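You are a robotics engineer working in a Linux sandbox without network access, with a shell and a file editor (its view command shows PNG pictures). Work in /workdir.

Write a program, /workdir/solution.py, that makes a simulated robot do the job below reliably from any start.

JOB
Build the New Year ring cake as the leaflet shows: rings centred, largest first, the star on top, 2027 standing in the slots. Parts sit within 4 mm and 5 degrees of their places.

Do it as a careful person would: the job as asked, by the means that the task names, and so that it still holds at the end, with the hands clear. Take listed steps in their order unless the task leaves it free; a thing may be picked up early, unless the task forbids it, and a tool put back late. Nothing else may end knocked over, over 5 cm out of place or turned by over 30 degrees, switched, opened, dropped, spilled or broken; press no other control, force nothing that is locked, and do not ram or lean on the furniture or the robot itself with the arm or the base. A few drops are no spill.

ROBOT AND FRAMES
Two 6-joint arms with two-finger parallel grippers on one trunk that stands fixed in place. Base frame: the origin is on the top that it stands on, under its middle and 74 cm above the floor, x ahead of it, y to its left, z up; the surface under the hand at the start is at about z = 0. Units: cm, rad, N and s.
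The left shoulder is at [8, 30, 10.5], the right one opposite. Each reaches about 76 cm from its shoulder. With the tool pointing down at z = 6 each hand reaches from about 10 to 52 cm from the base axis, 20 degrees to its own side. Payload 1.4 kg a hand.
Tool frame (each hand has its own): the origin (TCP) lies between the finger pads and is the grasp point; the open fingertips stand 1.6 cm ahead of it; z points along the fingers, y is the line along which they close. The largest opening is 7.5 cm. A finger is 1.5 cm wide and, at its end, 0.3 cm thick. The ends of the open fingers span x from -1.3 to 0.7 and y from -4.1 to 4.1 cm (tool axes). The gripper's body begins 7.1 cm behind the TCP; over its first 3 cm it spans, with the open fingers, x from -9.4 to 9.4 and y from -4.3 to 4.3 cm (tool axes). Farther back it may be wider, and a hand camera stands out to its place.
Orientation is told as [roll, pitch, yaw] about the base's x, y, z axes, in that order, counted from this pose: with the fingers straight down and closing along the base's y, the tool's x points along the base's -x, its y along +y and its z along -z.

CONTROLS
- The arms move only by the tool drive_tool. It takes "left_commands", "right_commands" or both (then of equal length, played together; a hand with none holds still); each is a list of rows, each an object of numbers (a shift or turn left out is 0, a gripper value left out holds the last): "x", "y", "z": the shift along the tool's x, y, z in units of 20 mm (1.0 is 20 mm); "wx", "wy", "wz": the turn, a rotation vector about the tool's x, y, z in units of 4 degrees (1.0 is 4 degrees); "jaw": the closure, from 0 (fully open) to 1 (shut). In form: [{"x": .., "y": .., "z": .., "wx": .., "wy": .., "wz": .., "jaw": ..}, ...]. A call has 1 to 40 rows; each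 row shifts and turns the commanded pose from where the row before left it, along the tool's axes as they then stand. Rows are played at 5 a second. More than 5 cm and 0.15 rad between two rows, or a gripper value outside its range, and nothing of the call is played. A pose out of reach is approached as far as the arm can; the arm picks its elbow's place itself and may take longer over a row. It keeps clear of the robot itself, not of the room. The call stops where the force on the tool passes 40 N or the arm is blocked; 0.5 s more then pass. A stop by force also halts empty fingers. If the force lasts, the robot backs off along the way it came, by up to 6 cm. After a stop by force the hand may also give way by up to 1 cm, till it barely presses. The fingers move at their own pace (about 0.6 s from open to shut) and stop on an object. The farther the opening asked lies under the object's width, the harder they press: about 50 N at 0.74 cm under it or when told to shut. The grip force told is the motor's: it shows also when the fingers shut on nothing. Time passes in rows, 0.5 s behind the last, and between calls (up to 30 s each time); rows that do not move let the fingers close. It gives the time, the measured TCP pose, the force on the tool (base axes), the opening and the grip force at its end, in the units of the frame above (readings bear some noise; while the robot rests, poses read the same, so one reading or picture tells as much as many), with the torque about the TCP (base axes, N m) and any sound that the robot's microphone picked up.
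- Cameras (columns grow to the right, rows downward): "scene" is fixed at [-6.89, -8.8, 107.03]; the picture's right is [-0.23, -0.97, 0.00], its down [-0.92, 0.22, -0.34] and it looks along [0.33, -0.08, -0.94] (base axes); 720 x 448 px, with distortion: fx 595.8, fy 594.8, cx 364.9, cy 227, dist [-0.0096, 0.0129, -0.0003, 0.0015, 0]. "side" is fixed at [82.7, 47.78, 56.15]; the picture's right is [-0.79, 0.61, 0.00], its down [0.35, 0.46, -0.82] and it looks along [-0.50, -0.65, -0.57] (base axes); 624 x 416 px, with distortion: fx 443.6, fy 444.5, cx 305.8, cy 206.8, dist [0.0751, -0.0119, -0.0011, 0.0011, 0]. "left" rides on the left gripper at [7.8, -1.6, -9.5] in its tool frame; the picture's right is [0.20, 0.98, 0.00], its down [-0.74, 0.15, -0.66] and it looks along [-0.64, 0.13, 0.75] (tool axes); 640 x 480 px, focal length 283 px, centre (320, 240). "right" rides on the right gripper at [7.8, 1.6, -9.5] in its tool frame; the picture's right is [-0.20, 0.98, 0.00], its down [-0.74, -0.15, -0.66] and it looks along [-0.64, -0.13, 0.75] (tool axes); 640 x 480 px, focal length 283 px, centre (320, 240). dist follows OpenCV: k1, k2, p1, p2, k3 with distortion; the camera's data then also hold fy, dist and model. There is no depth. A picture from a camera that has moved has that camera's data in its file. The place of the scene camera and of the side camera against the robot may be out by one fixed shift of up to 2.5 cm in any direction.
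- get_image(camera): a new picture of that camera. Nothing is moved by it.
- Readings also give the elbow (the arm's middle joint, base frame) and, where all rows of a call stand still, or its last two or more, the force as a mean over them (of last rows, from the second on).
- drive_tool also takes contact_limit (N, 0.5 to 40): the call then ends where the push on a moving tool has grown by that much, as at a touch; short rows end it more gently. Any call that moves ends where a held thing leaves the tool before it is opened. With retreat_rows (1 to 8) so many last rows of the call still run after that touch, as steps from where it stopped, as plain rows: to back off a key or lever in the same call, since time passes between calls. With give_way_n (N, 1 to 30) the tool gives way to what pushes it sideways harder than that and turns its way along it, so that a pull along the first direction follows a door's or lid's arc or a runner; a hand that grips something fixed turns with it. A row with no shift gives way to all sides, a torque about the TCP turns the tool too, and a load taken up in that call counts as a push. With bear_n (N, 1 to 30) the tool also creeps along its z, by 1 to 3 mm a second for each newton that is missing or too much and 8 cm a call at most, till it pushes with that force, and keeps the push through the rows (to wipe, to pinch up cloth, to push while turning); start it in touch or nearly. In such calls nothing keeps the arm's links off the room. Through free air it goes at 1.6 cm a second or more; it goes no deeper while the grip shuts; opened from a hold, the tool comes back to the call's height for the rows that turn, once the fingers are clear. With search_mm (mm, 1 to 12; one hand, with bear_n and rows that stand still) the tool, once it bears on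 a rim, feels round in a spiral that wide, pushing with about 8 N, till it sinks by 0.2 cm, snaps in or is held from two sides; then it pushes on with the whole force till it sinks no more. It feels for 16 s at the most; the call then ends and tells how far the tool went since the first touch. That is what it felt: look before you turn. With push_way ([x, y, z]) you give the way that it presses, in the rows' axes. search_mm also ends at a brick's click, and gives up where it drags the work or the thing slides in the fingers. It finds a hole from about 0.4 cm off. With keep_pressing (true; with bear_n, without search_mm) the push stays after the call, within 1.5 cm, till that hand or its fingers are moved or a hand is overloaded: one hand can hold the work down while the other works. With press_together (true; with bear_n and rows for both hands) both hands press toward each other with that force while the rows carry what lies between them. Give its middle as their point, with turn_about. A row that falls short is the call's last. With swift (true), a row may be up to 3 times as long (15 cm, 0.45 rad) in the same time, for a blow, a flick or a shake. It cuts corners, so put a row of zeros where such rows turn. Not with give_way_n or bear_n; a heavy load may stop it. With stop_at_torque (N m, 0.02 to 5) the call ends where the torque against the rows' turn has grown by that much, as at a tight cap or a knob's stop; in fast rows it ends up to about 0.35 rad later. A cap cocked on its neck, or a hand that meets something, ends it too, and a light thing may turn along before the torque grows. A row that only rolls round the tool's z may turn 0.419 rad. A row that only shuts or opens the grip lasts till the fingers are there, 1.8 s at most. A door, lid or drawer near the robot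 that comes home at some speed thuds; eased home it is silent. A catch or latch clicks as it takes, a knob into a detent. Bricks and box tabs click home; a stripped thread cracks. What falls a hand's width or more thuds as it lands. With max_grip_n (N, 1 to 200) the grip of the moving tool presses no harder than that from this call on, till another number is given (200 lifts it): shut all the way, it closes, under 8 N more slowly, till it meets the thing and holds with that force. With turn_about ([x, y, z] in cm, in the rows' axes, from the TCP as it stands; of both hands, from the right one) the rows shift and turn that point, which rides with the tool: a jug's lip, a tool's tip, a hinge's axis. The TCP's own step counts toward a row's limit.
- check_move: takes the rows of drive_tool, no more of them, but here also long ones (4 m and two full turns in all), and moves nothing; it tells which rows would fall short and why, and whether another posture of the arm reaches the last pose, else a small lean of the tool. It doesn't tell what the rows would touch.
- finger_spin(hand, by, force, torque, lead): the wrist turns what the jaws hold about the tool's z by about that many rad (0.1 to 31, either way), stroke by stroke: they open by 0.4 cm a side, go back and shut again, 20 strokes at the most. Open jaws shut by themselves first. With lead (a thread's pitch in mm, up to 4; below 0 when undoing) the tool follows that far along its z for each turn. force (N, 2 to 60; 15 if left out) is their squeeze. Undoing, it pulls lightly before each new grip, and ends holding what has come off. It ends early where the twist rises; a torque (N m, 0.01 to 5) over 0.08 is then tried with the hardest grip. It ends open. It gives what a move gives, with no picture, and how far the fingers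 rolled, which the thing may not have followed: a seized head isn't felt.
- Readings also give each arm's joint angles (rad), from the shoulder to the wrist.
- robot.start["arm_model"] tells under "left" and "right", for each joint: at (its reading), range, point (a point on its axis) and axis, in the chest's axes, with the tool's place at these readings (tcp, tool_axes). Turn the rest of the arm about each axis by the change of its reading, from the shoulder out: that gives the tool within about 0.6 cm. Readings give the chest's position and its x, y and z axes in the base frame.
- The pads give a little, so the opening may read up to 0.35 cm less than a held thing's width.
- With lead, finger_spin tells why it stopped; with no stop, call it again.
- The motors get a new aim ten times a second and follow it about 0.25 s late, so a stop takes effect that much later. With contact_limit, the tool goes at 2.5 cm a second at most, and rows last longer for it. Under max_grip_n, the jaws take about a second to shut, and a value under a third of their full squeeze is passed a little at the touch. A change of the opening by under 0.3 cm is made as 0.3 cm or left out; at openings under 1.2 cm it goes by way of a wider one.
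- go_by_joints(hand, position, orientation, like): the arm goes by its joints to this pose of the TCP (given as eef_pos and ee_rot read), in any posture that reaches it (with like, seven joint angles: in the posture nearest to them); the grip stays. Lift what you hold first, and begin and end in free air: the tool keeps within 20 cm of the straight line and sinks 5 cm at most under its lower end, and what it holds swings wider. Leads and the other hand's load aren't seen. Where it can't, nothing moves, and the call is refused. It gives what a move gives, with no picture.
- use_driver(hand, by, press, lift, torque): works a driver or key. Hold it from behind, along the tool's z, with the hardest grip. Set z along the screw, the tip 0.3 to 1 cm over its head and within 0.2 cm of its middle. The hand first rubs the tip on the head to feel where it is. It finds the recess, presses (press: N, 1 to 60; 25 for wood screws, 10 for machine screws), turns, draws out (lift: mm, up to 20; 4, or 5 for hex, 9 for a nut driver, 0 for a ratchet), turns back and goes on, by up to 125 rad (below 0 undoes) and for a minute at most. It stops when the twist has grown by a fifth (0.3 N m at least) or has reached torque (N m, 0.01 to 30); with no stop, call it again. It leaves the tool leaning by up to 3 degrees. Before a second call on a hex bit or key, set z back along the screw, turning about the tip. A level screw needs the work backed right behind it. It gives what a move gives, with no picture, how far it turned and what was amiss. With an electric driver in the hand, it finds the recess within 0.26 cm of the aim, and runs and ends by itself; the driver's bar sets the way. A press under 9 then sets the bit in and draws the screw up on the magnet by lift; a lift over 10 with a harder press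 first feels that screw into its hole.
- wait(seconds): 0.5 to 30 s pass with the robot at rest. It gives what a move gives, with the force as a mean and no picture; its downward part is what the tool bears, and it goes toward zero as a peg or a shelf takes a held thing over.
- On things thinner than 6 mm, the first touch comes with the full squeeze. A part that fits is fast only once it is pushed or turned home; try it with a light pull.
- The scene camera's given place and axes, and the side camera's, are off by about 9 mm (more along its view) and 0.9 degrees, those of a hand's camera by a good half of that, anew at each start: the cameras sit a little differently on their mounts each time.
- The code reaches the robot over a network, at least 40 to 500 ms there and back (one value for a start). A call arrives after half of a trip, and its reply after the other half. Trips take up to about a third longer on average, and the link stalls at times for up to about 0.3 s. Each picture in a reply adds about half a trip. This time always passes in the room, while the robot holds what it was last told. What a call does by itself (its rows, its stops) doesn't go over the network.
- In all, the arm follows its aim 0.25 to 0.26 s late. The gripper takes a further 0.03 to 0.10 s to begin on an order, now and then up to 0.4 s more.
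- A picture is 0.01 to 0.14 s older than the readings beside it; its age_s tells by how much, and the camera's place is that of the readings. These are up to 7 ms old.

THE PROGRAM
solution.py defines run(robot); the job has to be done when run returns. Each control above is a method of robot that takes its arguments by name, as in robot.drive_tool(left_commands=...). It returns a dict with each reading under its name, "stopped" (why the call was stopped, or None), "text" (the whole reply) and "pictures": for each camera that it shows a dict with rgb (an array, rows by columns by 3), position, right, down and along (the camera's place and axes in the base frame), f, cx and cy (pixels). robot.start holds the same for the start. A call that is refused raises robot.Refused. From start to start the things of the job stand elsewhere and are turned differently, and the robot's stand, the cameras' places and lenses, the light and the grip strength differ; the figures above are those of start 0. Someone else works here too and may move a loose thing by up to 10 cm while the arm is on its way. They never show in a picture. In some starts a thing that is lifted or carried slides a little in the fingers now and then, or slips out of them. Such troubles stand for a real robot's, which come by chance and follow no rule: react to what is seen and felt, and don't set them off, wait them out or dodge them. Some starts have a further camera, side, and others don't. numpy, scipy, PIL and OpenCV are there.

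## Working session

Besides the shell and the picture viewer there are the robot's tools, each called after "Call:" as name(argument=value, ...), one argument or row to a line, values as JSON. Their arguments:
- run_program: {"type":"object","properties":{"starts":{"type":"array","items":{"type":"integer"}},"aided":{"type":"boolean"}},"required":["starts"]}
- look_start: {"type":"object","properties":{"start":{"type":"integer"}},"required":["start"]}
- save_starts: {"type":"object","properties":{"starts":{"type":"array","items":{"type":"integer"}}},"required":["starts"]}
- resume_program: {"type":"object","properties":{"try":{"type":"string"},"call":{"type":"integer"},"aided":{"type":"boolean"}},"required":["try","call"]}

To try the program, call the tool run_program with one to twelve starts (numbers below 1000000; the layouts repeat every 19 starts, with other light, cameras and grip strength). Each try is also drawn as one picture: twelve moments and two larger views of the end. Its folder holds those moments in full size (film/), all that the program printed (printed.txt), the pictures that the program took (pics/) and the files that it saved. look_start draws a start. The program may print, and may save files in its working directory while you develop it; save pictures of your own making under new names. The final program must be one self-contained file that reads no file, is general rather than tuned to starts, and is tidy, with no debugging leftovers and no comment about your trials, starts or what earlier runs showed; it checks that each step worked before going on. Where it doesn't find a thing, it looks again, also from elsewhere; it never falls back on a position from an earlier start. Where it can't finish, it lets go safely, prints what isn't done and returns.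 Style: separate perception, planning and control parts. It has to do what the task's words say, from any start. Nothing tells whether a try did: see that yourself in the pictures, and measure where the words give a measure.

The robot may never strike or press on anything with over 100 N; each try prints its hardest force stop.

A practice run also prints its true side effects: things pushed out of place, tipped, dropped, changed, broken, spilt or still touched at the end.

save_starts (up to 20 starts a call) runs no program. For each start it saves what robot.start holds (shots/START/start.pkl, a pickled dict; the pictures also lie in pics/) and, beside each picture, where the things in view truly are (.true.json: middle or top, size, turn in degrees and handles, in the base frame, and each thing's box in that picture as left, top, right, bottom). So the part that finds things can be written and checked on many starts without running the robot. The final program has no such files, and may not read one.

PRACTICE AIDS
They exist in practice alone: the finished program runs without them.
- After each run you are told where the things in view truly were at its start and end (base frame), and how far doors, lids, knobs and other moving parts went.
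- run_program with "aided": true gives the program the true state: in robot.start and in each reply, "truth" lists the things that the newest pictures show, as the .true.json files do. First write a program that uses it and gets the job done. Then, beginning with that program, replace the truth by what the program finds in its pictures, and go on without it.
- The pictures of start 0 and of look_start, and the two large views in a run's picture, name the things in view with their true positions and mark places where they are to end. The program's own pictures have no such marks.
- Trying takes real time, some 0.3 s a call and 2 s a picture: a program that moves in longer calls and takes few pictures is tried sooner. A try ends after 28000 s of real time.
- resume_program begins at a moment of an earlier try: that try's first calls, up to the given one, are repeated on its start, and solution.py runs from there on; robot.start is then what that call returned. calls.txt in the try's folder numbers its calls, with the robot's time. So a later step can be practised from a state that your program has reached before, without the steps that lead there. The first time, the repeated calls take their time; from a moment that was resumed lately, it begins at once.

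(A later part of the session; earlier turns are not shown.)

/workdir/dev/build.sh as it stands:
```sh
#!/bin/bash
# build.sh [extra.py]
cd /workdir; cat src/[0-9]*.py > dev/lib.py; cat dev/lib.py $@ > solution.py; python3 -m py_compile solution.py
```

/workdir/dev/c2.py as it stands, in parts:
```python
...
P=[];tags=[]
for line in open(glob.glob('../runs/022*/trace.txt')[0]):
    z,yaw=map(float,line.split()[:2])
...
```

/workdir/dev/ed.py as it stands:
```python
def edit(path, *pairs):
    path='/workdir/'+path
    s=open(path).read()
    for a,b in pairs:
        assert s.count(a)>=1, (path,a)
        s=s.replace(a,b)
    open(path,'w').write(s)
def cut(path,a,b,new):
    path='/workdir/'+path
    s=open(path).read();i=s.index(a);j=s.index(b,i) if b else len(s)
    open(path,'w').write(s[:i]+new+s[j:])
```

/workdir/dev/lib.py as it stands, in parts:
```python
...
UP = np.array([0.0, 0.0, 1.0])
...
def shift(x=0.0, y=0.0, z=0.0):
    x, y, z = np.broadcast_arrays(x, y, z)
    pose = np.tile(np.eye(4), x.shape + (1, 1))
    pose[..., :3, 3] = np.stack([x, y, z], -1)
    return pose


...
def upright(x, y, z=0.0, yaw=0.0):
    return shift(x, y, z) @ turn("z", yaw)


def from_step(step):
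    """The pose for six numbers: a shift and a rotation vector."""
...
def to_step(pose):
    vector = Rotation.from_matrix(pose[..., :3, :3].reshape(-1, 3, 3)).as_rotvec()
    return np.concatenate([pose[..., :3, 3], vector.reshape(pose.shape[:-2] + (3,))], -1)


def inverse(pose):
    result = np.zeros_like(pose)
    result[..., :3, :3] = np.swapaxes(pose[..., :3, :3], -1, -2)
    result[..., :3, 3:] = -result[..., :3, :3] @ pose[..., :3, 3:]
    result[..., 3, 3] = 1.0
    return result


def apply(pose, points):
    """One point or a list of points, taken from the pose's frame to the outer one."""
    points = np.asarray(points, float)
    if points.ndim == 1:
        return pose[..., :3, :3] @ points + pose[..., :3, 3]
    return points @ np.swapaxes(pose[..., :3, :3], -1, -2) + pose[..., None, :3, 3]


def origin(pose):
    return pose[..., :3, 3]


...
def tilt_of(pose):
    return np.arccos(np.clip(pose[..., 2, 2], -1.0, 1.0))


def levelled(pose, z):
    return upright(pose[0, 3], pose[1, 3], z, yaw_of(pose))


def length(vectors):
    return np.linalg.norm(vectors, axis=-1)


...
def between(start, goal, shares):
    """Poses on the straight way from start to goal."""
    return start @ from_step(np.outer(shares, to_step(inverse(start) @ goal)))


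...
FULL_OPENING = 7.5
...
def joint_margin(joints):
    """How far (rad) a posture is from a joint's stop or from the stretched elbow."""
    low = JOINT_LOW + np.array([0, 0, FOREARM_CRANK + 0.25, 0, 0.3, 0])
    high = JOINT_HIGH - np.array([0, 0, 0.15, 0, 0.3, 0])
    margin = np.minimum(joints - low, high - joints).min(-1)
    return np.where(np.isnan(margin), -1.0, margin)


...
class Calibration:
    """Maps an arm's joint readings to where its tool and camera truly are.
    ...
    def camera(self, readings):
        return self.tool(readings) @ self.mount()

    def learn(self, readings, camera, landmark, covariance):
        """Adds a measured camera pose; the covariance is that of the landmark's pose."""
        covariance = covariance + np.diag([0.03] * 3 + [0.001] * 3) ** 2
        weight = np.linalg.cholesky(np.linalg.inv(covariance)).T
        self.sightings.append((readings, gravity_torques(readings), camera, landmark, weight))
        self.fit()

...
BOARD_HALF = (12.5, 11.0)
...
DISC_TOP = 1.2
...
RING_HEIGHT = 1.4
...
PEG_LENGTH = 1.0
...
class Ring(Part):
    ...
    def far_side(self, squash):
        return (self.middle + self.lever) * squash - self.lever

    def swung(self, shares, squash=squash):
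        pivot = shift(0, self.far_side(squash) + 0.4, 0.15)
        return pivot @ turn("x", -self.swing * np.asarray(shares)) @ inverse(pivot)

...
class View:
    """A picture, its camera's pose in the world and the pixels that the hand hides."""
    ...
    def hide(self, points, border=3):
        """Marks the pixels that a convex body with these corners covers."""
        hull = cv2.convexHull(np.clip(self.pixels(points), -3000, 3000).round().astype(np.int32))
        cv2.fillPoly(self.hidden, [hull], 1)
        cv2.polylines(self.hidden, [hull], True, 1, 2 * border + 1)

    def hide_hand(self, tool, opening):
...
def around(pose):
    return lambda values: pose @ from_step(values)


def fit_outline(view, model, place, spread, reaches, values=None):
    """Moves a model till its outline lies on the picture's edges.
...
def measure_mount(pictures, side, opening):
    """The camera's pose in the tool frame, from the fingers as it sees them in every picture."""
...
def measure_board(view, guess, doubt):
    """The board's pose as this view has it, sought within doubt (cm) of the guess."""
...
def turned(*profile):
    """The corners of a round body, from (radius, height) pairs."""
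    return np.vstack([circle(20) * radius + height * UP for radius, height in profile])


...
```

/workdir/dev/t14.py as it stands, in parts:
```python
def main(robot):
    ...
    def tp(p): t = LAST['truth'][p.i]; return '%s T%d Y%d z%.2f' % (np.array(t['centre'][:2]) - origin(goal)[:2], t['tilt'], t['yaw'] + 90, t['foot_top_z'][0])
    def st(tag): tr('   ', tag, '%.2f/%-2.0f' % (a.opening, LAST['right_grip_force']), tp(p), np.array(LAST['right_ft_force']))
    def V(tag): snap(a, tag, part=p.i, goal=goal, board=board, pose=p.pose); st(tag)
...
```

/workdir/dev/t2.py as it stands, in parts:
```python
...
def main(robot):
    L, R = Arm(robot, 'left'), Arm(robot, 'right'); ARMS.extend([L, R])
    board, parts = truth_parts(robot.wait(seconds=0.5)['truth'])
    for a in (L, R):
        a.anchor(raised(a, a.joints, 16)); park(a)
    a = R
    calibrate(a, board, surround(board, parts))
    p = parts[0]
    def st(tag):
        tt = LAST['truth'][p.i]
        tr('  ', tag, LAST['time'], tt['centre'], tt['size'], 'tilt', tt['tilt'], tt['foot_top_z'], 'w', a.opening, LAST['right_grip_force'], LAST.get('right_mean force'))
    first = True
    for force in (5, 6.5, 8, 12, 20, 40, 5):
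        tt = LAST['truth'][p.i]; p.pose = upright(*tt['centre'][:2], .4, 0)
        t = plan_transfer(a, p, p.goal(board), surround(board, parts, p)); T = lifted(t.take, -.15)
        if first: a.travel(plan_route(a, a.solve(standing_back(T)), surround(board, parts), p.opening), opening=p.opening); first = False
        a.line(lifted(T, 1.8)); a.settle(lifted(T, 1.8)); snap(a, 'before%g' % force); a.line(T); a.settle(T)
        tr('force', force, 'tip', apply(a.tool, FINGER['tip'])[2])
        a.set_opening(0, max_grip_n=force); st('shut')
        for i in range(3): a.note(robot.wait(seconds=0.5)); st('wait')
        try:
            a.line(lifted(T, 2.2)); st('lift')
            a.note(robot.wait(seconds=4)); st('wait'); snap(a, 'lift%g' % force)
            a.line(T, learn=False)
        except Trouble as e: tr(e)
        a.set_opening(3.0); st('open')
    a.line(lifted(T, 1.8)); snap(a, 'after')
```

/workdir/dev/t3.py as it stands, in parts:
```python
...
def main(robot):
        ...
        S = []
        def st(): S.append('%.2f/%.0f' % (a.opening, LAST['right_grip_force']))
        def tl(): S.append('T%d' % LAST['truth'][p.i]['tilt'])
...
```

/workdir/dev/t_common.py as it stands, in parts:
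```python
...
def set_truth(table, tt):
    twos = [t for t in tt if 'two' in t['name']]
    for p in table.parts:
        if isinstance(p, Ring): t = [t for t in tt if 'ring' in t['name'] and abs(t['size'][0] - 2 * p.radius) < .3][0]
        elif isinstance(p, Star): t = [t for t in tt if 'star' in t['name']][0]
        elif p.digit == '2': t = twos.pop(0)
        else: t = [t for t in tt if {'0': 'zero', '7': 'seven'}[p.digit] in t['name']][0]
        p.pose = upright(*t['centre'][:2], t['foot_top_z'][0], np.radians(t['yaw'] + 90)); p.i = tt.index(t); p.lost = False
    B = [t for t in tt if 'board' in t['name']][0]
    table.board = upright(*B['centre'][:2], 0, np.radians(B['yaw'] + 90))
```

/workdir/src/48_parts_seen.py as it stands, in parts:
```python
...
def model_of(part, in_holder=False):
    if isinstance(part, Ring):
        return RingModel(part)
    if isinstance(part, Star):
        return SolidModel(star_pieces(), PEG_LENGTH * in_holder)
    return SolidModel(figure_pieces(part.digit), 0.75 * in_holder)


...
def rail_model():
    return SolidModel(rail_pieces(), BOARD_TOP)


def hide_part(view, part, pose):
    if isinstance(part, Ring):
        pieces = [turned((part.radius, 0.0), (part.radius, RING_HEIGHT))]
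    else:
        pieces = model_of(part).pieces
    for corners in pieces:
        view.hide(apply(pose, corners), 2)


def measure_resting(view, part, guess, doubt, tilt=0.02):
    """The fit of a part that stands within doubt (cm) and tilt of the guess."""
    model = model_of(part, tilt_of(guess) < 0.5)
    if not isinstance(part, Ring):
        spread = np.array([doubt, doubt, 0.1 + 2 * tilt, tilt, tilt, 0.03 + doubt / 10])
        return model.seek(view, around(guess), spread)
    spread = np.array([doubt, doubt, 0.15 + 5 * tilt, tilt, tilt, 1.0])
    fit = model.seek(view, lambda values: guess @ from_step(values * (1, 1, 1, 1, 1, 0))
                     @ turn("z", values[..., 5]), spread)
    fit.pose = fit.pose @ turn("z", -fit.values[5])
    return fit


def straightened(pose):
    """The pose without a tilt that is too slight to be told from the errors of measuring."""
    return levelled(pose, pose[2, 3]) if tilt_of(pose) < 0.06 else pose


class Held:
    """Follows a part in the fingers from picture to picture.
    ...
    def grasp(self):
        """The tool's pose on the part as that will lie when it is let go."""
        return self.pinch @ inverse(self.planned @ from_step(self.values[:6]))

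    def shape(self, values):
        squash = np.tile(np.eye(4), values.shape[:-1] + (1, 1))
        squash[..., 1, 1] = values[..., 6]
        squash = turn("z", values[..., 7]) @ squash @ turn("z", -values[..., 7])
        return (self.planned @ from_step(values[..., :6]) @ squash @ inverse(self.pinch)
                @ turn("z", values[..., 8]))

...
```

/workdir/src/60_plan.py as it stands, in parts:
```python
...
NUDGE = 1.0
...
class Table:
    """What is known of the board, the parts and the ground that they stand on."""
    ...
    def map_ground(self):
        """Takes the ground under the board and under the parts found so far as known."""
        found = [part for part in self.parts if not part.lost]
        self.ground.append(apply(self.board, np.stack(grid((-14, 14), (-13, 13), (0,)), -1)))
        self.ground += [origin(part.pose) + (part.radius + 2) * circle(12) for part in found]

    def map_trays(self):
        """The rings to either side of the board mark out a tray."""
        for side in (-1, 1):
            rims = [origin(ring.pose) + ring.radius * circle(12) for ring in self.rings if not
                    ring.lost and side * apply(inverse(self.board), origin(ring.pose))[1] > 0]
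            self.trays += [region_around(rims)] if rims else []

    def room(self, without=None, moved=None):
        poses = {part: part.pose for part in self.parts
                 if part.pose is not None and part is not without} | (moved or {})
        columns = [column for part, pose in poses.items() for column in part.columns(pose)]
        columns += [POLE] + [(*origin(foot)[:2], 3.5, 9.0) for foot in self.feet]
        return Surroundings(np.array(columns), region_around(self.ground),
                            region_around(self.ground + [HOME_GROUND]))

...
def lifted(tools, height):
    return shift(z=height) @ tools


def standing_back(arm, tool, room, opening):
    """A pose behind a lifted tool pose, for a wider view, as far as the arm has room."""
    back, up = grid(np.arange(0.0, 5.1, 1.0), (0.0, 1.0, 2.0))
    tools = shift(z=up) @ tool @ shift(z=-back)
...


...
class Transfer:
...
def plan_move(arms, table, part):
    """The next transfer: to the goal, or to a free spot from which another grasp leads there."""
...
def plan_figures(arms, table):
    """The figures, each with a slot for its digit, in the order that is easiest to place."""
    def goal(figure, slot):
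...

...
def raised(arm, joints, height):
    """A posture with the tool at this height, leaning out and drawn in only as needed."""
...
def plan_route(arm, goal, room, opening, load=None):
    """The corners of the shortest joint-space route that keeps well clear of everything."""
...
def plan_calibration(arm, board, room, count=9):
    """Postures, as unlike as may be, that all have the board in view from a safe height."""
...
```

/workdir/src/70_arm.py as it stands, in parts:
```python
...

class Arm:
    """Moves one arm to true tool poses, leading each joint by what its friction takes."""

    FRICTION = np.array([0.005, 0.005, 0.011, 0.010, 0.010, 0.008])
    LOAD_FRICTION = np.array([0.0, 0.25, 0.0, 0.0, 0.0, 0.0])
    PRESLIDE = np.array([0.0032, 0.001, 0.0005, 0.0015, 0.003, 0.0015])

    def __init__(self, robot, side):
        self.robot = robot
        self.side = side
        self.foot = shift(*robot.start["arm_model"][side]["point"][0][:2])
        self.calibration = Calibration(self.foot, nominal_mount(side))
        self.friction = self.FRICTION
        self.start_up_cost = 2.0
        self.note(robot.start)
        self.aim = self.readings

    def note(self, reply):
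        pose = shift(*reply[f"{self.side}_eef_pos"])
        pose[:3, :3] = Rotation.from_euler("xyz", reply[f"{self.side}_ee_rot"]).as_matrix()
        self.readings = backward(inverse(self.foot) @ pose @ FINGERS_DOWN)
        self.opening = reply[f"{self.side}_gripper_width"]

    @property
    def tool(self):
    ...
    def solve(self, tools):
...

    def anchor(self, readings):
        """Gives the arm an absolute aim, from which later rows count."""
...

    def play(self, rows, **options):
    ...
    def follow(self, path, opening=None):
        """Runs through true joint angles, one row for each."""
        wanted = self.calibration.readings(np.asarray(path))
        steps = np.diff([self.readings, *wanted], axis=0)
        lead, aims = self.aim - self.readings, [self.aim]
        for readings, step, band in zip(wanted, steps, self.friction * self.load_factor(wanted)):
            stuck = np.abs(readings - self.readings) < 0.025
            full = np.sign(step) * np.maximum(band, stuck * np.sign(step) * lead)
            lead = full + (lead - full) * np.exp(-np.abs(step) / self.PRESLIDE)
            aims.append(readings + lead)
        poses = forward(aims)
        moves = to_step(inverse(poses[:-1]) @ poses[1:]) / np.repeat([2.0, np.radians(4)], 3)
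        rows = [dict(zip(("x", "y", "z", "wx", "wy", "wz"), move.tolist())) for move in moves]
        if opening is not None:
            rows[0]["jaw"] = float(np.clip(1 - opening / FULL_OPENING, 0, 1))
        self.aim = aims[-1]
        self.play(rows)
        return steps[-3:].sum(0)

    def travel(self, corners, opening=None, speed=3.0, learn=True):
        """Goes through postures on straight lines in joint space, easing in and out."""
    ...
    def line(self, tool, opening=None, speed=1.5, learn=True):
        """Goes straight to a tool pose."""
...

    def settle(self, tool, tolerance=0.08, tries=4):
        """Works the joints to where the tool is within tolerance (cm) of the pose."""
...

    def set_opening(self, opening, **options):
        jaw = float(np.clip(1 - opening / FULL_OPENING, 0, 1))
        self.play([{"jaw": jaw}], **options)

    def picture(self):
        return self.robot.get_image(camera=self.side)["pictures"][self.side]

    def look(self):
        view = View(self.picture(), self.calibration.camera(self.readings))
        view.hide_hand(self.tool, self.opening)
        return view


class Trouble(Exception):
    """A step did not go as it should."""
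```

View /workdir/start0/pics/000_scene.png

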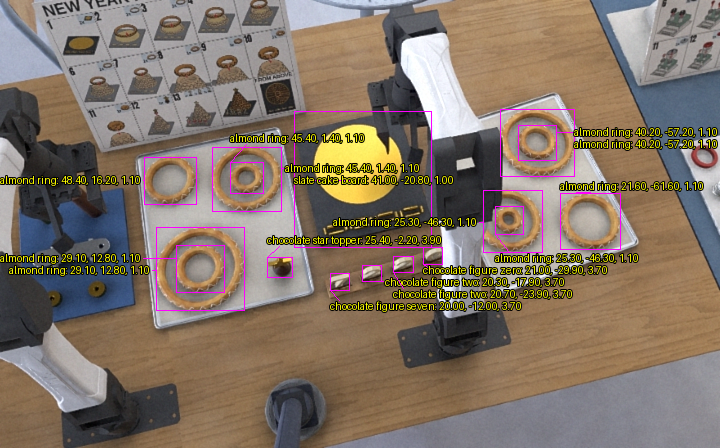

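```bash
cd /workdir && cat > /tmp/e1.py <<'EOF'
import sys; sys.path.insert(0,'/workdir/dev')
from ed import *
edit('src/48_parts_seen.py',
('''        return self.pinch @ inverse(self.planned @ from_step(self.values[:6]))
''','''        return self.pinch @ inverse(self.planned @ from_step(self.values[:6]))

    @property
    def flat_grasp(self):
        """The same, for a part that a level surface has turned back out of its sag."""
        return self.pinch @ inverse(self.planned @ upright(*self.values[[0, 1, 2, 5]]))
'''))
edit('src/70_arm.py',
('''        self.opening = reply[f"{self.side}_gripper_width"]
''','''        self.opening = reply[f"{self.side}_gripper_width"]
        self.holding = reply[f"{self.side}_grip_force"] > 1.0
'''),
('''    def set_opening(self, opening, **options):
        jaw = float(np.clip(1 - opening / FULL_OPENING, 0, 1))
        self.play([{"jaw": jaw}], **options)
''','''    def lower(self, tool, step=0.35):
        """Lets the tool down to a pose step by step, or till something bears it."""
        while (left := self.tool[2, 3] - tool[2, 3]) > 0.1:
            wanted = min(step, left)
            self.follow(self.solve(lifted(tool, left - wanted * np.array([0.5, 1.0]))))
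            if left - (self.tool[2, 3] - tool[2, 3]) < 0.4 * wanted:
                break

    def go(self, joints, room, opening=FULL_OPENING):
        """Goes round all that is in the way, with an empty hand."""
        route = plan_route(self, joints, room, max(opening, self.opening))
        self.travel(route, opening, speed=4.0)

    def set_opening(self, opening, force=200.0):
        self.play([{"jaw": jaw_for(opening)}], max_grip_n=force)
'''),
('''float(np.clip(1 - opening / FULL_OPENING, 0, 1))
        self.aim''','''jaw_for(opening)
        self.aim'''),
('''class Arm:
''','''class Trouble(Exception):
    """A step did not go as it should."""


def jaw_for(opening):
    return float(np.clip(1 - opening / FULL_OPENING, 0, 1))


class Arm:
'''))
cut('src/70_arm.py','''        return view


class Trouble''',None,'''        return view

    def wake(self):
        self.anchor(raised(self, self.joints, 16.0))
        self.travel([raised(self, self.joints, 24.0), self.parked], FULL_OPENING, speed=4.0)

    def calibrate(self, table):
        """Looks at the board from many postures, and learns from that where the hand is."""
        room, shots = table.room(), []
        for posture in plan_calibration(self, table.board, room):
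            self.go(posture, room)
            shots.append((self.readings, self.picture()))
        mount, share = measure_mount([picture for _, picture in shots], self.side, self.opening)
        calibration = Calibration(self.foot, mount)
        for readings, picture in shots:
            view = View(picture, calibration.camera(readings))
            view.hide_hand(calibration.tool(readings), self.opening)
            hide_parts(view, table.on_board())
            fit = measure_board(view, table.board, 3.0 if calibration.sightings else 7.0)
            if fit.share > 0.55 and fit.count > 70:
                calibration.learn(readings, table.board @ inverse(fit.pose) @ view.pose,
                                  table.board, fit.covariance)
        if share < 0.4 or len(calibration.sightings) < 5:
            raise Trouble(f"the {self.side} camera did not see enough of the board")
        self.calibration = calibration
        self.start_up_cost = 0.0


''')
edit('src/70_arm.py',('''        self.start_up_cost = 2.0
''','''        self.start_up_cost = 2.0
        self.parked = np.array([1.75 if side == "left" else -1.75, -0.2, 1.7, 1.3, np.pi / 2, 0.0])
'''))
cut('src/48_parts_seen.py','def hide_part(','def measure_resting','''def hide_parts(view, parts, poses=None):
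    for part, pose in zip(parts, poses or [part.pose for part in parts]):
        if isinstance(part, Ring):
            pieces = [turned((part.radius, 0.0), (part.radius, RING_HEIGHT))]
        else:
            pieces = model_of(part).pieces
        for corners in pieces:
            view.hide(apply(pose, corners), 2)


''')
edit('src/60_plan.py',('''    def room(self, without''','''    def on_board(self):
        return [part for part in self.parts if part.pose is not None and (
            np.abs(apply(inverse(self.board), origin(part.pose))[:2]) < BOARD_HALF).all()]

    def room(self, without'''))
EOF
python3 /tmp/e1.py
cat > src/75_handling.py <<'EOF'
# ======================================================================================
# Control: moving one part
# ======================================================================================


class Handling:
    """One transfer of a part, in which the hand's camera checks each step."""

    def __init__(self, table, part, plan):
        self.table, self.part, self.plan = table, part, plan
        self.arm, self.grip, self.goal = plan.arm, plan.grip, plan.goal
        self.room = table.room(part)
        self.held = None

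    @property
    def pick(self):
        return self.part.pose @ self.plan.stance @ self.plan.grasp

    @property
    def held_pose(self):
        return self.arm.tool @ inverse(self.held.grasp)

    def run(self):
        try:
            self.approach()
            self.take()
            self.move()
        except Trouble:
            if self.held is None:
                raise
            self.part.lost = True
            if self.arm.holding:
                self.put_back()
            self.let_go()
            raise
        self.let_go()
        self.sight(0.5)

    def sight(self, doubt):
        """Measures the part where it rests."""
        part, expected = self.part, self.part.pose
        fit = measure_resting(self.arm.look(), part, expected, doubt)
        part.lost = fit.share < 0.5 or fit.count < 25
        if part.lost:
            raise Trouble(f"{part.name} is not where it was")
        part.pose = straightened(fit.pose)
        step = to_step(inverse(expected) @ part.pose)
        if length(step[:3]) > 2.5 or length(step[3:]) > 0.25:
            raise Trouble(f"{part.name} has moved")

    def approach(self):
        arm, part, opening = self.arm, self.part, self.grip.opening
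        stand = standing_back(arm, lifted(self.pick, part.lift), self.room, opening)
        arm.go(arm.solve(stand), self.table.room(), opening)
        self.sight(1.5)
        arm.line(lifted(self.pick, part.lift))
        arm.settle(lifted(self.pick, part.lift), 0.15)
        self.sight(0.4)
        arm.line(self.pick, learn=False)
        arm.settle(self.pick, 0.12, 2)

    def take(self):
        stance = self.part.pose @ self.plan.stance
        self.held = Held(self.part, self.grip, self.plan.grasp, inverse(stance) @ self.arm.tool)
        self.close()
        self.track()

    def track(self, may_jump=True):
        """Measures the part in the fingers; returns the view."""
        if not self.arm.holding:
            raise Trouble(f"{self.part.name} is not in the fingers")
        view = self.arm.look()
        self.held.update(view, self.arm.tool, may_jump)
        return view

    def carry(self, tool):
        spheres = self.part.spheres
        load = np.c_[apply(inverse(self.held.grasp), spheres[:, :3]), spheres[:, 3]]
        joints = self.arm.solve(tool)
        if joint_margin(joints) < -0.2:
            raise Trouble(f"the {self.arm.side} arm cannot reach")
        self.arm.travel(plan_route(self.arm, joints, self.room, self.grip.width, load), speed=2.5)

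    def put_back(self):
        self.goal = self.part.pose @ self.plan.stance
        self.arm.line(lifted(self.arm.tool, 1.0))
        self.deliver()

    def move(self):
        self.pick_up()
        self.track()
        self.deliver()

    def let_go(self):
        arm, opening = self.arm, min(self.grip.width + self.spare_opening, FULL_OPENING)
        if arm.holding:
            self.part.pose = levelled(self.held_pose, self.goal[2, 3])
        arm.set_opening(opening)
        above = lifted(arm.tool, self.part.lift)
        arm.line(above)
        arm.line(standing_back(arm, above, self.room, opening), speed=3.0)


class RingHandling(Handling):
    spare_opening = 1.0

    def close(self):
        """Presses briefly, so that the pads bed in, and then holds lightly."""
        self.arm.set_opening(0.53 * self.grip.width, self.part.squeeze)
        self.arm.play([{}], max_grip_n=2.0)

    def move(self):
        if length(origin(self.goal) - origin(self.part.pose)) < NUDGE:
            self.align()
        else:
            super().move()

    def pick_up(self):
        arm, ring, grasp = self.arm, self.part, self.held.flat_grasp
        tools = arm.tool @ inverse(grasp) @ ring.swung(np.arange(1, 7) / 6, self.held.squash) @ grasp
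        if ring.swing:
            arm.travel(arm.solve(tools), speed=2.0)
        arm.line(lifted(tools[-1], ring.lift))

    def landing(self, shares):
        """The ring's poses as it is swung down, with its far side on the wall below."""
        ring, squash = self.part, self.held.squash
        on_ring = ring.swing and self.goal[2, 3] > DISC_TOP + RING_HEIGHT / 2
        beyond = ring.middle + 0.2 - ring.far_side(squash) if on_ring else 0.0
        return self.goal @ shift(y=beyond) @ ring.swung(shares, squash)

    def deliver(self):
        arm, held = self.arm, self.held
        self.carry(lifted(self.landing(1.0) @ held.grasp, 2.0))
        self.track()
        if self.part.swing:
            shares = np.linspace(1, 0, 7)
            tools = self.landing(shares) @ between(held.flat_grasp, held.grasp, shares)
            arm.travel(arm.solve(lifted(tools, 0.1)), speed=1.5)
            self.track()
        self.align()

    def align(self):
        """Brings the ring over its place, barely lifted, and lets it down there."""
        def tool(height):
            return lifted(self.goal @ (held.flat_grasp if self.part.swing else held.grasp), height)

        arm, held, height = self.arm, self.held, 0.1 if self.part.swing else 0.3
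        arm.line(tool(height), learn=False)
        for _ in range(3):
            arm.settle(tool(height), 0.08, 3)
            self.track(may_jump=False)
            if length((origin(tool(height)) - origin(arm.tool))[:2]) < 0.1:
                break
        arm.settle(tool(-0.2), 0.1, 1)


class SolidHandling(Handling):
    """Stands the star or a figure in its seat, or the star on a tray."""

    spare_opening = 1.5
    PROBES = [(0, 0), (0, 0), (0.16, 0), (-0.16, 0), (0, 0.22), (0, -0.22), (0.3, 0), (-0.3, 0)]

    def close(self):
        self.arm.set_opening(self.grip.width - 0.4, self.part.squeeze)

    def pick_up(self):
        self.arm.line(lifted(self.arm.tool, self.part.lift))

    def deliver(self):
        arm, part, held = self.arm, self.part, self.held
        hover = part.seat_depth + 0.35
        self.carry(lifted(self.goal @ held.grasp, hover + 1.5))
        self.track()
        rim = -np.inf
        for probe in self.PROBES:
            arm.line(lifted(self.goal @ held.grasp, hover), learn=False)
            for _ in range(3):
                arm.settle(lifted(self.goal @ shift(*probe) @ held.grasp, hover), 0.05, 3)
                self.find_seat(self.track())
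                aside = origin(self.goal @ shift(*probe)) - origin(self.held_pose)
                if length(aside[:2]) < 0.07:
                    break
            arm.lower(lifted(self.goal @ shift(*probe) @ held.grasp, -0.25))
            self.track(may_jump=False)
            height = self.held_pose[2, 3] - self.goal[2, 3]
            if height < max(0.25, rim - 0.45):
                return
            rim = max(rim, height)
        raise Trouble(f"{part.name} does not go into its seat")

    def find_seat(self, view):
        """Corrects the goal by what this view shows of the slots or of the top ring."""
        table, part = self.table, self.part
        offset = inverse(part.goal(table.board)) @ self.plan.goal
        if length(origin(inverse(part.goal(table.board)) @ self.goal)) > NUDGE:
            return
        others = [figure for figure in table.figures if figure in table.on_board()]
        hide_parts(view, [part, *others], [self.held_pose] + [other.pose for other in others])
        if isinstance(part, Figure):
            spread = np.array([0.3, 0.3, 0.1, 0.005, 0.005, 0.01])
            fit = fit_outline(view, rail_model(), around(table.board), spread, (6, 4, 3, 2))
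            seat = part.goal(fit.pose) @ offset
        else:
            fit = measure_resting(view, table.rings[-1], table.rings[-1].pose, 0.2, 0.005)
            seat = shift(*origin(fit.pose) + (RING_HEIGHT - PEG_LENGTH) * UP
                         - origin(self.plan.goal)) @ self.plan.goal
        if fit.share > 0.5 and fit.count > 25:
            self.goal = levelled(seat, seat[2, 3])


EOF
cat > src/80_builder.py <<'EOF'
# ======================================================================================
# Control: the job
# ======================================================================================


class Builder:
    ATTEMPTS = 10

    def __init__(self, robot):
        self.robot = robot
        self.arms = [Arm(robot, "right"), Arm(robot, "left")]
        self.table = Table([arm.foot for arm in self.arms])

    def build(self):
        table = self.table
        for arm in self.arms:
            arm.wake()
        self.survey()
        for part in [*table.rings, table.star]:
            self.place(part)
        for figure, slot in plan_figures(self.arms, table):
            figure.slot = slot
            self.place(figure)
        self.park()

    def park(self, but=None):
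        for arm in self.arms:
            if arm is not but and length(arm.joints - arm.parked) > 0.3:
                arm.go(arm.parked, self.table.room())

    def place(self, part):
        nudges = 0
        for _ in range(self.ATTEMPTS):
            try:
                if part.lost:
                    self.find(part)
                aside, up, turned_by = part.offset(self.table.board)
                if aside < (0.2 if nudges < 2 else 0.33) and up < 0.4 and turned_by < 0.07:
                    return
                nudges += aside < NUDGE
                self.move(part)
            except (Trouble, self.robot.Refused) as trouble:
                print(trouble)
        raise Trouble(f"{part.name} could not be put in its place")

    def move(self, part):
        plan = plan_move(self.arms, self.table, part)
        self.park(but=plan.arm)
        if plan.arm.start_up_cost:
            plan.arm.calibrate(self.table)
            return self.move(part)
        if not np.isfinite(plan.cost):
            raise Trouble(f"{part.name} is out of reach")
        (RingHandling if isinstance(part, Ring) else SolidHandling)(self.table, part, plan).run()


def run(robot):
    Builder(robot).build()
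EOF
cat > dev/h.py <<'EOF'
# ---- dev harness: logging
import pickle, builtins, traceback, time as _time
np.set_printoptions(precision=2, suppress=True, linewidth=190)
_f = open('trace.txt', 'w')
LOG = []; LAST = {}; TRUTH = {}; CUR = {}
def tr(*a): builtins.print('%4.0f' % LAST.get('time', 0), *a, file=_f, flush=True)
def print(*a): tr('!!', *a); builtins.print(*a)
def _key(t):
    return t['name'] + ('%.1f' % max(t['size']) if 'ring' in t['name'] else '')
def _merge(tt):
    twos = [t for t in tt if 'two' in t['name']]
    new = {_key(t): t for t in tt if 'two' not in t['name']}
    if 'two0' not in TRUTH:
        new.update({'two%d' % i: t for i, t in enumerate(twos)})
    else:
        ks = [k for k in ('two0', 'two1') if k in TRUTH]
        best = min(itertools.permutations(('two0', 'two1'), len(twos)), key=lambda p: sum(length(np.subtract(TRUTH[k]['centre'], t['centre'])) if k in TRUTH else 5 for k, t in zip(p, twos)))
        new.update(dict(zip(best, twos)))
    for k, t in new.items():
        if k in TRUTH and k != CUR.get('key') and (length(np.subtract(TRUTH[k]['centre'], t['centre'])) > .25 or abs(TRUTH[k]['tilt'] - t['tilt']) > 4):
            tr('   ** MOVED', k, TRUTH[k]['centre'], TRUTH[k]['yaw'], '->', t['centre'], t['yaw'], 'tilt', t['tilt'])
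        TRUTH[k] = t
def key_of(p):
    if isinstance(p, Ring): return 'almond ring%.1f' % (2 * p.radius)
    if isinstance(p, Star): return 'chocolate star topper'
    if p.digit != '2': return 'chocolate figure ' + {'0': 'zero', '7': 'seven'}[p.digit]
    if not hasattr(p, 'key'):
        p.key = min(('two0', 'two1'), key=lambda k: length(TRUTH[k]['centre'] - origin(p.pose)))
    return p.key
def true_board():
    B = TRUTH['slate cake board']; return upright(*B['centre'][:2], 0, np.radians(B['yaw'] + 90))
def true_of(p):
    return TRUTH.get(key_of(p)) if TRUTH else None
def err(p, pose):
    t = true_of(p)
    if not t: return ''
    c = apply(CUR['table'].board @ inverse(true_board()), t['centre'])
    mid = {Ring: .7, Star: 3.45, Figure: 2.9}[type(p)]
    return 'err %s T%d/%d' % (apply(pose, mid * UP) - c, np.degrees(tilt_of(pose)), t['tilt'])
def off(p):
    t = true_of(p)
    if not t: return ''
    g = p.goal(true_board()); return 'OFF %s z%.1f T%d Y%d' % ((t['centre'] - origin(g))[:2], t['foot_top_z'][0] - g[2, 3], t['tilt'], t['yaw'] - TRUTH['slate cake board']['yaw'])
_note = Arm.note
def note(self, reply):
    _note(self, reply); LAST.update(reply)
    if reply.get('truth'): _merge(reply['truth'])
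Arm.note = note
_picture = Arm.picture
def picture(self):
    reply = self.robot.get_image(camera=self.side); pic = reply['pictures'][self.side]
    if reply.get('truth'): _merge(reply['truth'])
    p = CUR.get('part'); table = CUR['table']
    LOG.append(dict(tag=CUR.get('tag'), side=self.side, pic=dict(pic, rgb=cv2.imencode('.png', pic['rgb'], [cv2.IMWRITE_PNG_COMPRESSION, 1])[1]), q=self.readings, cam=self.calibration.camera(self.readings), tool=self.tool, opening=self.opening, truth=dict(TRUTH), time=LAST['time'],
                    part=table.parts.index(p) if p else None, poses=[q.pose for q in table.parts], board=table.board))
    return pic
Arm.picture = picture
def wrap_method(cls, name, after=None, before=None):
    f = getattr(cls, name)
    def g(self, *a, **k):
        old = CUR.get('tag'); CUR['tag'] = name
        if before: before(self, *a, **k)
        try: r = f(self, *a, **k)
        finally: CUR['tag'] = old
        if after: after(self, r, *a, **k)
        return r
    setattr(cls, name, g)
_measure_resting = measure_resting
def measure_resting(view, part, guess, doubt, tilt=0.02):
    f = _measure_resting(view, part, guess, doubt, tilt)
    tr('    #%d rest %.1f  %.2f/%d' % (len(LOG) - 1, doubt, f.share, f.count), 'step', origin(f.pose) - origin(guess), err(part, f.pose), off(part) if CUR.get('done') else '')
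    return f
measure_resting_dev = measure_resting
_update = Held.update
def update(self, view, tool, may_jump=True):
    before = self.values.copy(); s = _update(self, view, tool, may_jump); a = CUR['arm']
    LOG[-1].update(held=before, after=self.values.copy(), planned=self.planned, pinch=self.pinch)
    tr('    #%d held %.2f' % (len(LOG) - 1, s), '%.2f/%.0f' % (a.opening, LAST[a.side + '_grip_force']), self.values[:7], err(self.part, tool @ self.shape(self.values)), off(self.part) if length(origin(tool)[:2] - origin(CUR['h'].goal)[:2]) < 10 else '')
    return s
Held.update = update
def _start(self):
    CUR.update(part=self.part, key=key_of(self.part) if TRUTH else None, arm=self.arm, h=self, done=False); g = self.plan.grasp
    tr(self.part.name, self.arm.side, 'cost %.1f width %.1f pitch %.1f' % (self.plan.cost, self.grip.width, np.arctan2(g[2, 0], -g[2, 2])), origin(self.part.pose), '->', origin(self.goal))
wrap_method(Handling, 'run', before=_start)
wrap_method(Handling, 'let_go', before=lambda self: CUR.update(done=True))
wrap_method(Handling, 'track'); wrap_method(Handling, 'sight')
wrap_method(Arm, 'lower', after=lambda self, r, tool, *a: tr('    lowered to %.2f' % (self.tool[2, 3] - tool[2, 3]), np.array(LAST[self.side + '_ft_force'])))
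wrap_method(SolidHandling, 'find_seat', after=lambda self, r, v: tr('    seat', origin(self.goal) - origin(self.plan.goal)))
wrap_method(Arm, 'calibrate', after=lambda self, r, t: tr('calibrated', self.side, len(self.calibration.sightings), self.calibration.values[:2], np.degrees(self.calibration.values[2:8])))
def run(robot):
    b = Builder(robot); CUR['table'] = b.table; t0 = _time.process_time()
    try: b.build()
    except Exception: tr(traceback.format_exc()); builtins.print(traceback.format_exc()[-300:])
    finally:
        CUR['key'] = None
        if TRUTH:
            b.arms[0].note(robot.wait(seconds=.5))
            for p in b.table.parts: tr('END', p.name, off(p))
        tr('cpu %.0f' % (_time.process_time() - t0))
        pickle.dump(dict(log=LOG, cal={a.side: (a.calibration.seen_mount, a.calibration.values) for a in b.arms}), open('log.pkl', 'wb'))
EOF
cat > dev/h_truth.py <<'EOF'
# ---- dev harness: survey from the truth
def _from_truth(p):
    t = true_of(p); p.pose = upright(*t['centre'][:2], t['foot_top_z'][0], np.radians(t['yaw'] + 90)); p.lost = False
def survey(self):
    self.arms[0].note(self.robot.wait(seconds=.5))
    reply = self.robot.get_image(camera='scene'); _merge(reply.get('truth', []))
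    LOG.append(dict(tag='scene', pic=reply['pictures']['scene'], truth=dict(TRUTH)))
    T = self.table; T.board = true_board(); T.figures[0].key, T.figures[2].key = 'two0', 'two1'
    for p in T.parts: _from_truth(p)
    T.map_ground(); T.map_trays()
def find(self, part):
    self.park()
    reply = self.robot.get_image(camera='scene'); _merge(reply.get('truth', []))
    LOG.append(dict(tag='scene', pic=reply['pictures']['scene'], truth=dict(TRUTH)))
    tr('find', true_of(part))
    if true_of(part)['tilt'] > 10: raise RuntimeError('tilted')
    self.table.board = true_board()
    for p in self.table.parts: _from_truth(p)
Builder.survey, Builder.find = survey, find
EOF
dev/build.sh dev/h.py dev/h_truth.py && echo ok
```

```text
ok
```

Call:
run_program(
  starts=[0],
  aided=true,
)

```text
start 0: the program ran to its end; ended at 424 s after 267 calls; force stops 0; side effects: none; picture: runs/024_start0/film.png
truly, at the start (base frame, cm): slate cake board middle [41.0, -20.8, 1.0], turned -89.0 degrees; almond ring middle [29.1, 12.8, 1.1], turned -90.0 degrees; almond ring middle [40.2, -57.2, 1.1], turned -83.0 degrees; almond ring middle [45.4, 1.4, 1.1], turned -90.0 degrees; almond ring middle [25.3, -46.3, 1.1], turned -83.0 degrees; almond ring middle [21.6, -61.6, 1.1], turned -83.0 degrees; almond ring middle [48.4, 16.2, 1.1], turned -90.0 degrees; almond ring middle [29.1, 12.8, 1.1], turned -90.0 degrees; almond ring middle [40.2, -57.2, 1.1], turned -83.0 degrees; almond ring middle [45.4, 1.4, 1.1], turned -90.0 degrees; almond ring middle [25.3, -46.3, 1.1], turned -83.0 degrees; chocolate star topper middle [25.4, -2.2, 3.9], turned -90.0 degrees; chocolate figure two middle [20.3, -17.9, 3.7], turned -87.0 degrees; chocolate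 figure zero middle [21.0, -29.9, 3.7], turned -87.0 degrees; chocolate figure two middle [20.7, -23.9, 3.7], turned -87.0 degrees; chocolate figure seven middle [20.0, -12.0, 3.7], turned -87.0 degrees
truly, at the end (base frame, cm): slate cake board middle [41.0, -20.8, 1.0], turned -89.0 degrees; almond ring middle [43.5, -20.7, 1.9], turned -165.0 degrees; almond ring middle [43.7, -20.9, 3.3], turned -43.0 degrees; almond ring middle [43.5, -20.5, 4.7], turned -87.0 degrees; almond ring middle [43.6, -20.7, 6.1], turned -44.0 degrees; almond ring middle [43.7, -20.6, 7.5], turned -13.0 degrees; almond ring middle [43.7, -20.8, 8.9], turned -82.0 degrees; almond ring middle [29.1, 12.8, 1.1], turned -90.0 degrees; almond ring middle [40.2, -57.2, 1.1], turned -83.0 degrees; almond ring middle [45.4, 1.4, 1.1], turned -90.0 degrees; almond ring middle [25.3, -46.3, 1.1], turned -83.0 degrees; chocolate star topper middle [25.4, -2.2, 3.9], turned -90.0 degrees; chocolate figure two middle [20.3, -17.9, 3.7], turned -87.0 degrees; chocolate figure zero middle [21.0, -29.9, 3.7], turned -87.0 degrees; chocolate figure two middle [20.7, -23.9, 3.7], turned -87.0 degrees; chocolate figure seven middle [20.0, -12.0, 3.7], turned -87.0 degrees
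the 11.2 cm ring is not where it was
the 11.2 cm ring is not where it was
the 10.0 cm ring is not where it was
row 1 steps farther than a row can; nothing moved
row 1 steps farther than a row can; nothing moved
row 1 steps farther than a row can; nothing moved
row 1 steps farther than a row can; nothing moved
row 1 steps farther than a row can; nothing moved
row 1 steps farther than a row can; nothing moved
row 1 steps farther than a row can; nothing moved
row 1 steps farther than a row can; nothing moved
 run
    try: b.build()
         ~~~~~~~^^
  File "solution.py", line 1774, in build
    self.place(part)
    ~~~~~~~~~~^^^^^^
  File "solution.py", line 1798, in place
    raise Trouble(f"{part.name} could not be put in its place")
<run_path>.Trouble: the 10.0 cm ring could not be put in its place
```

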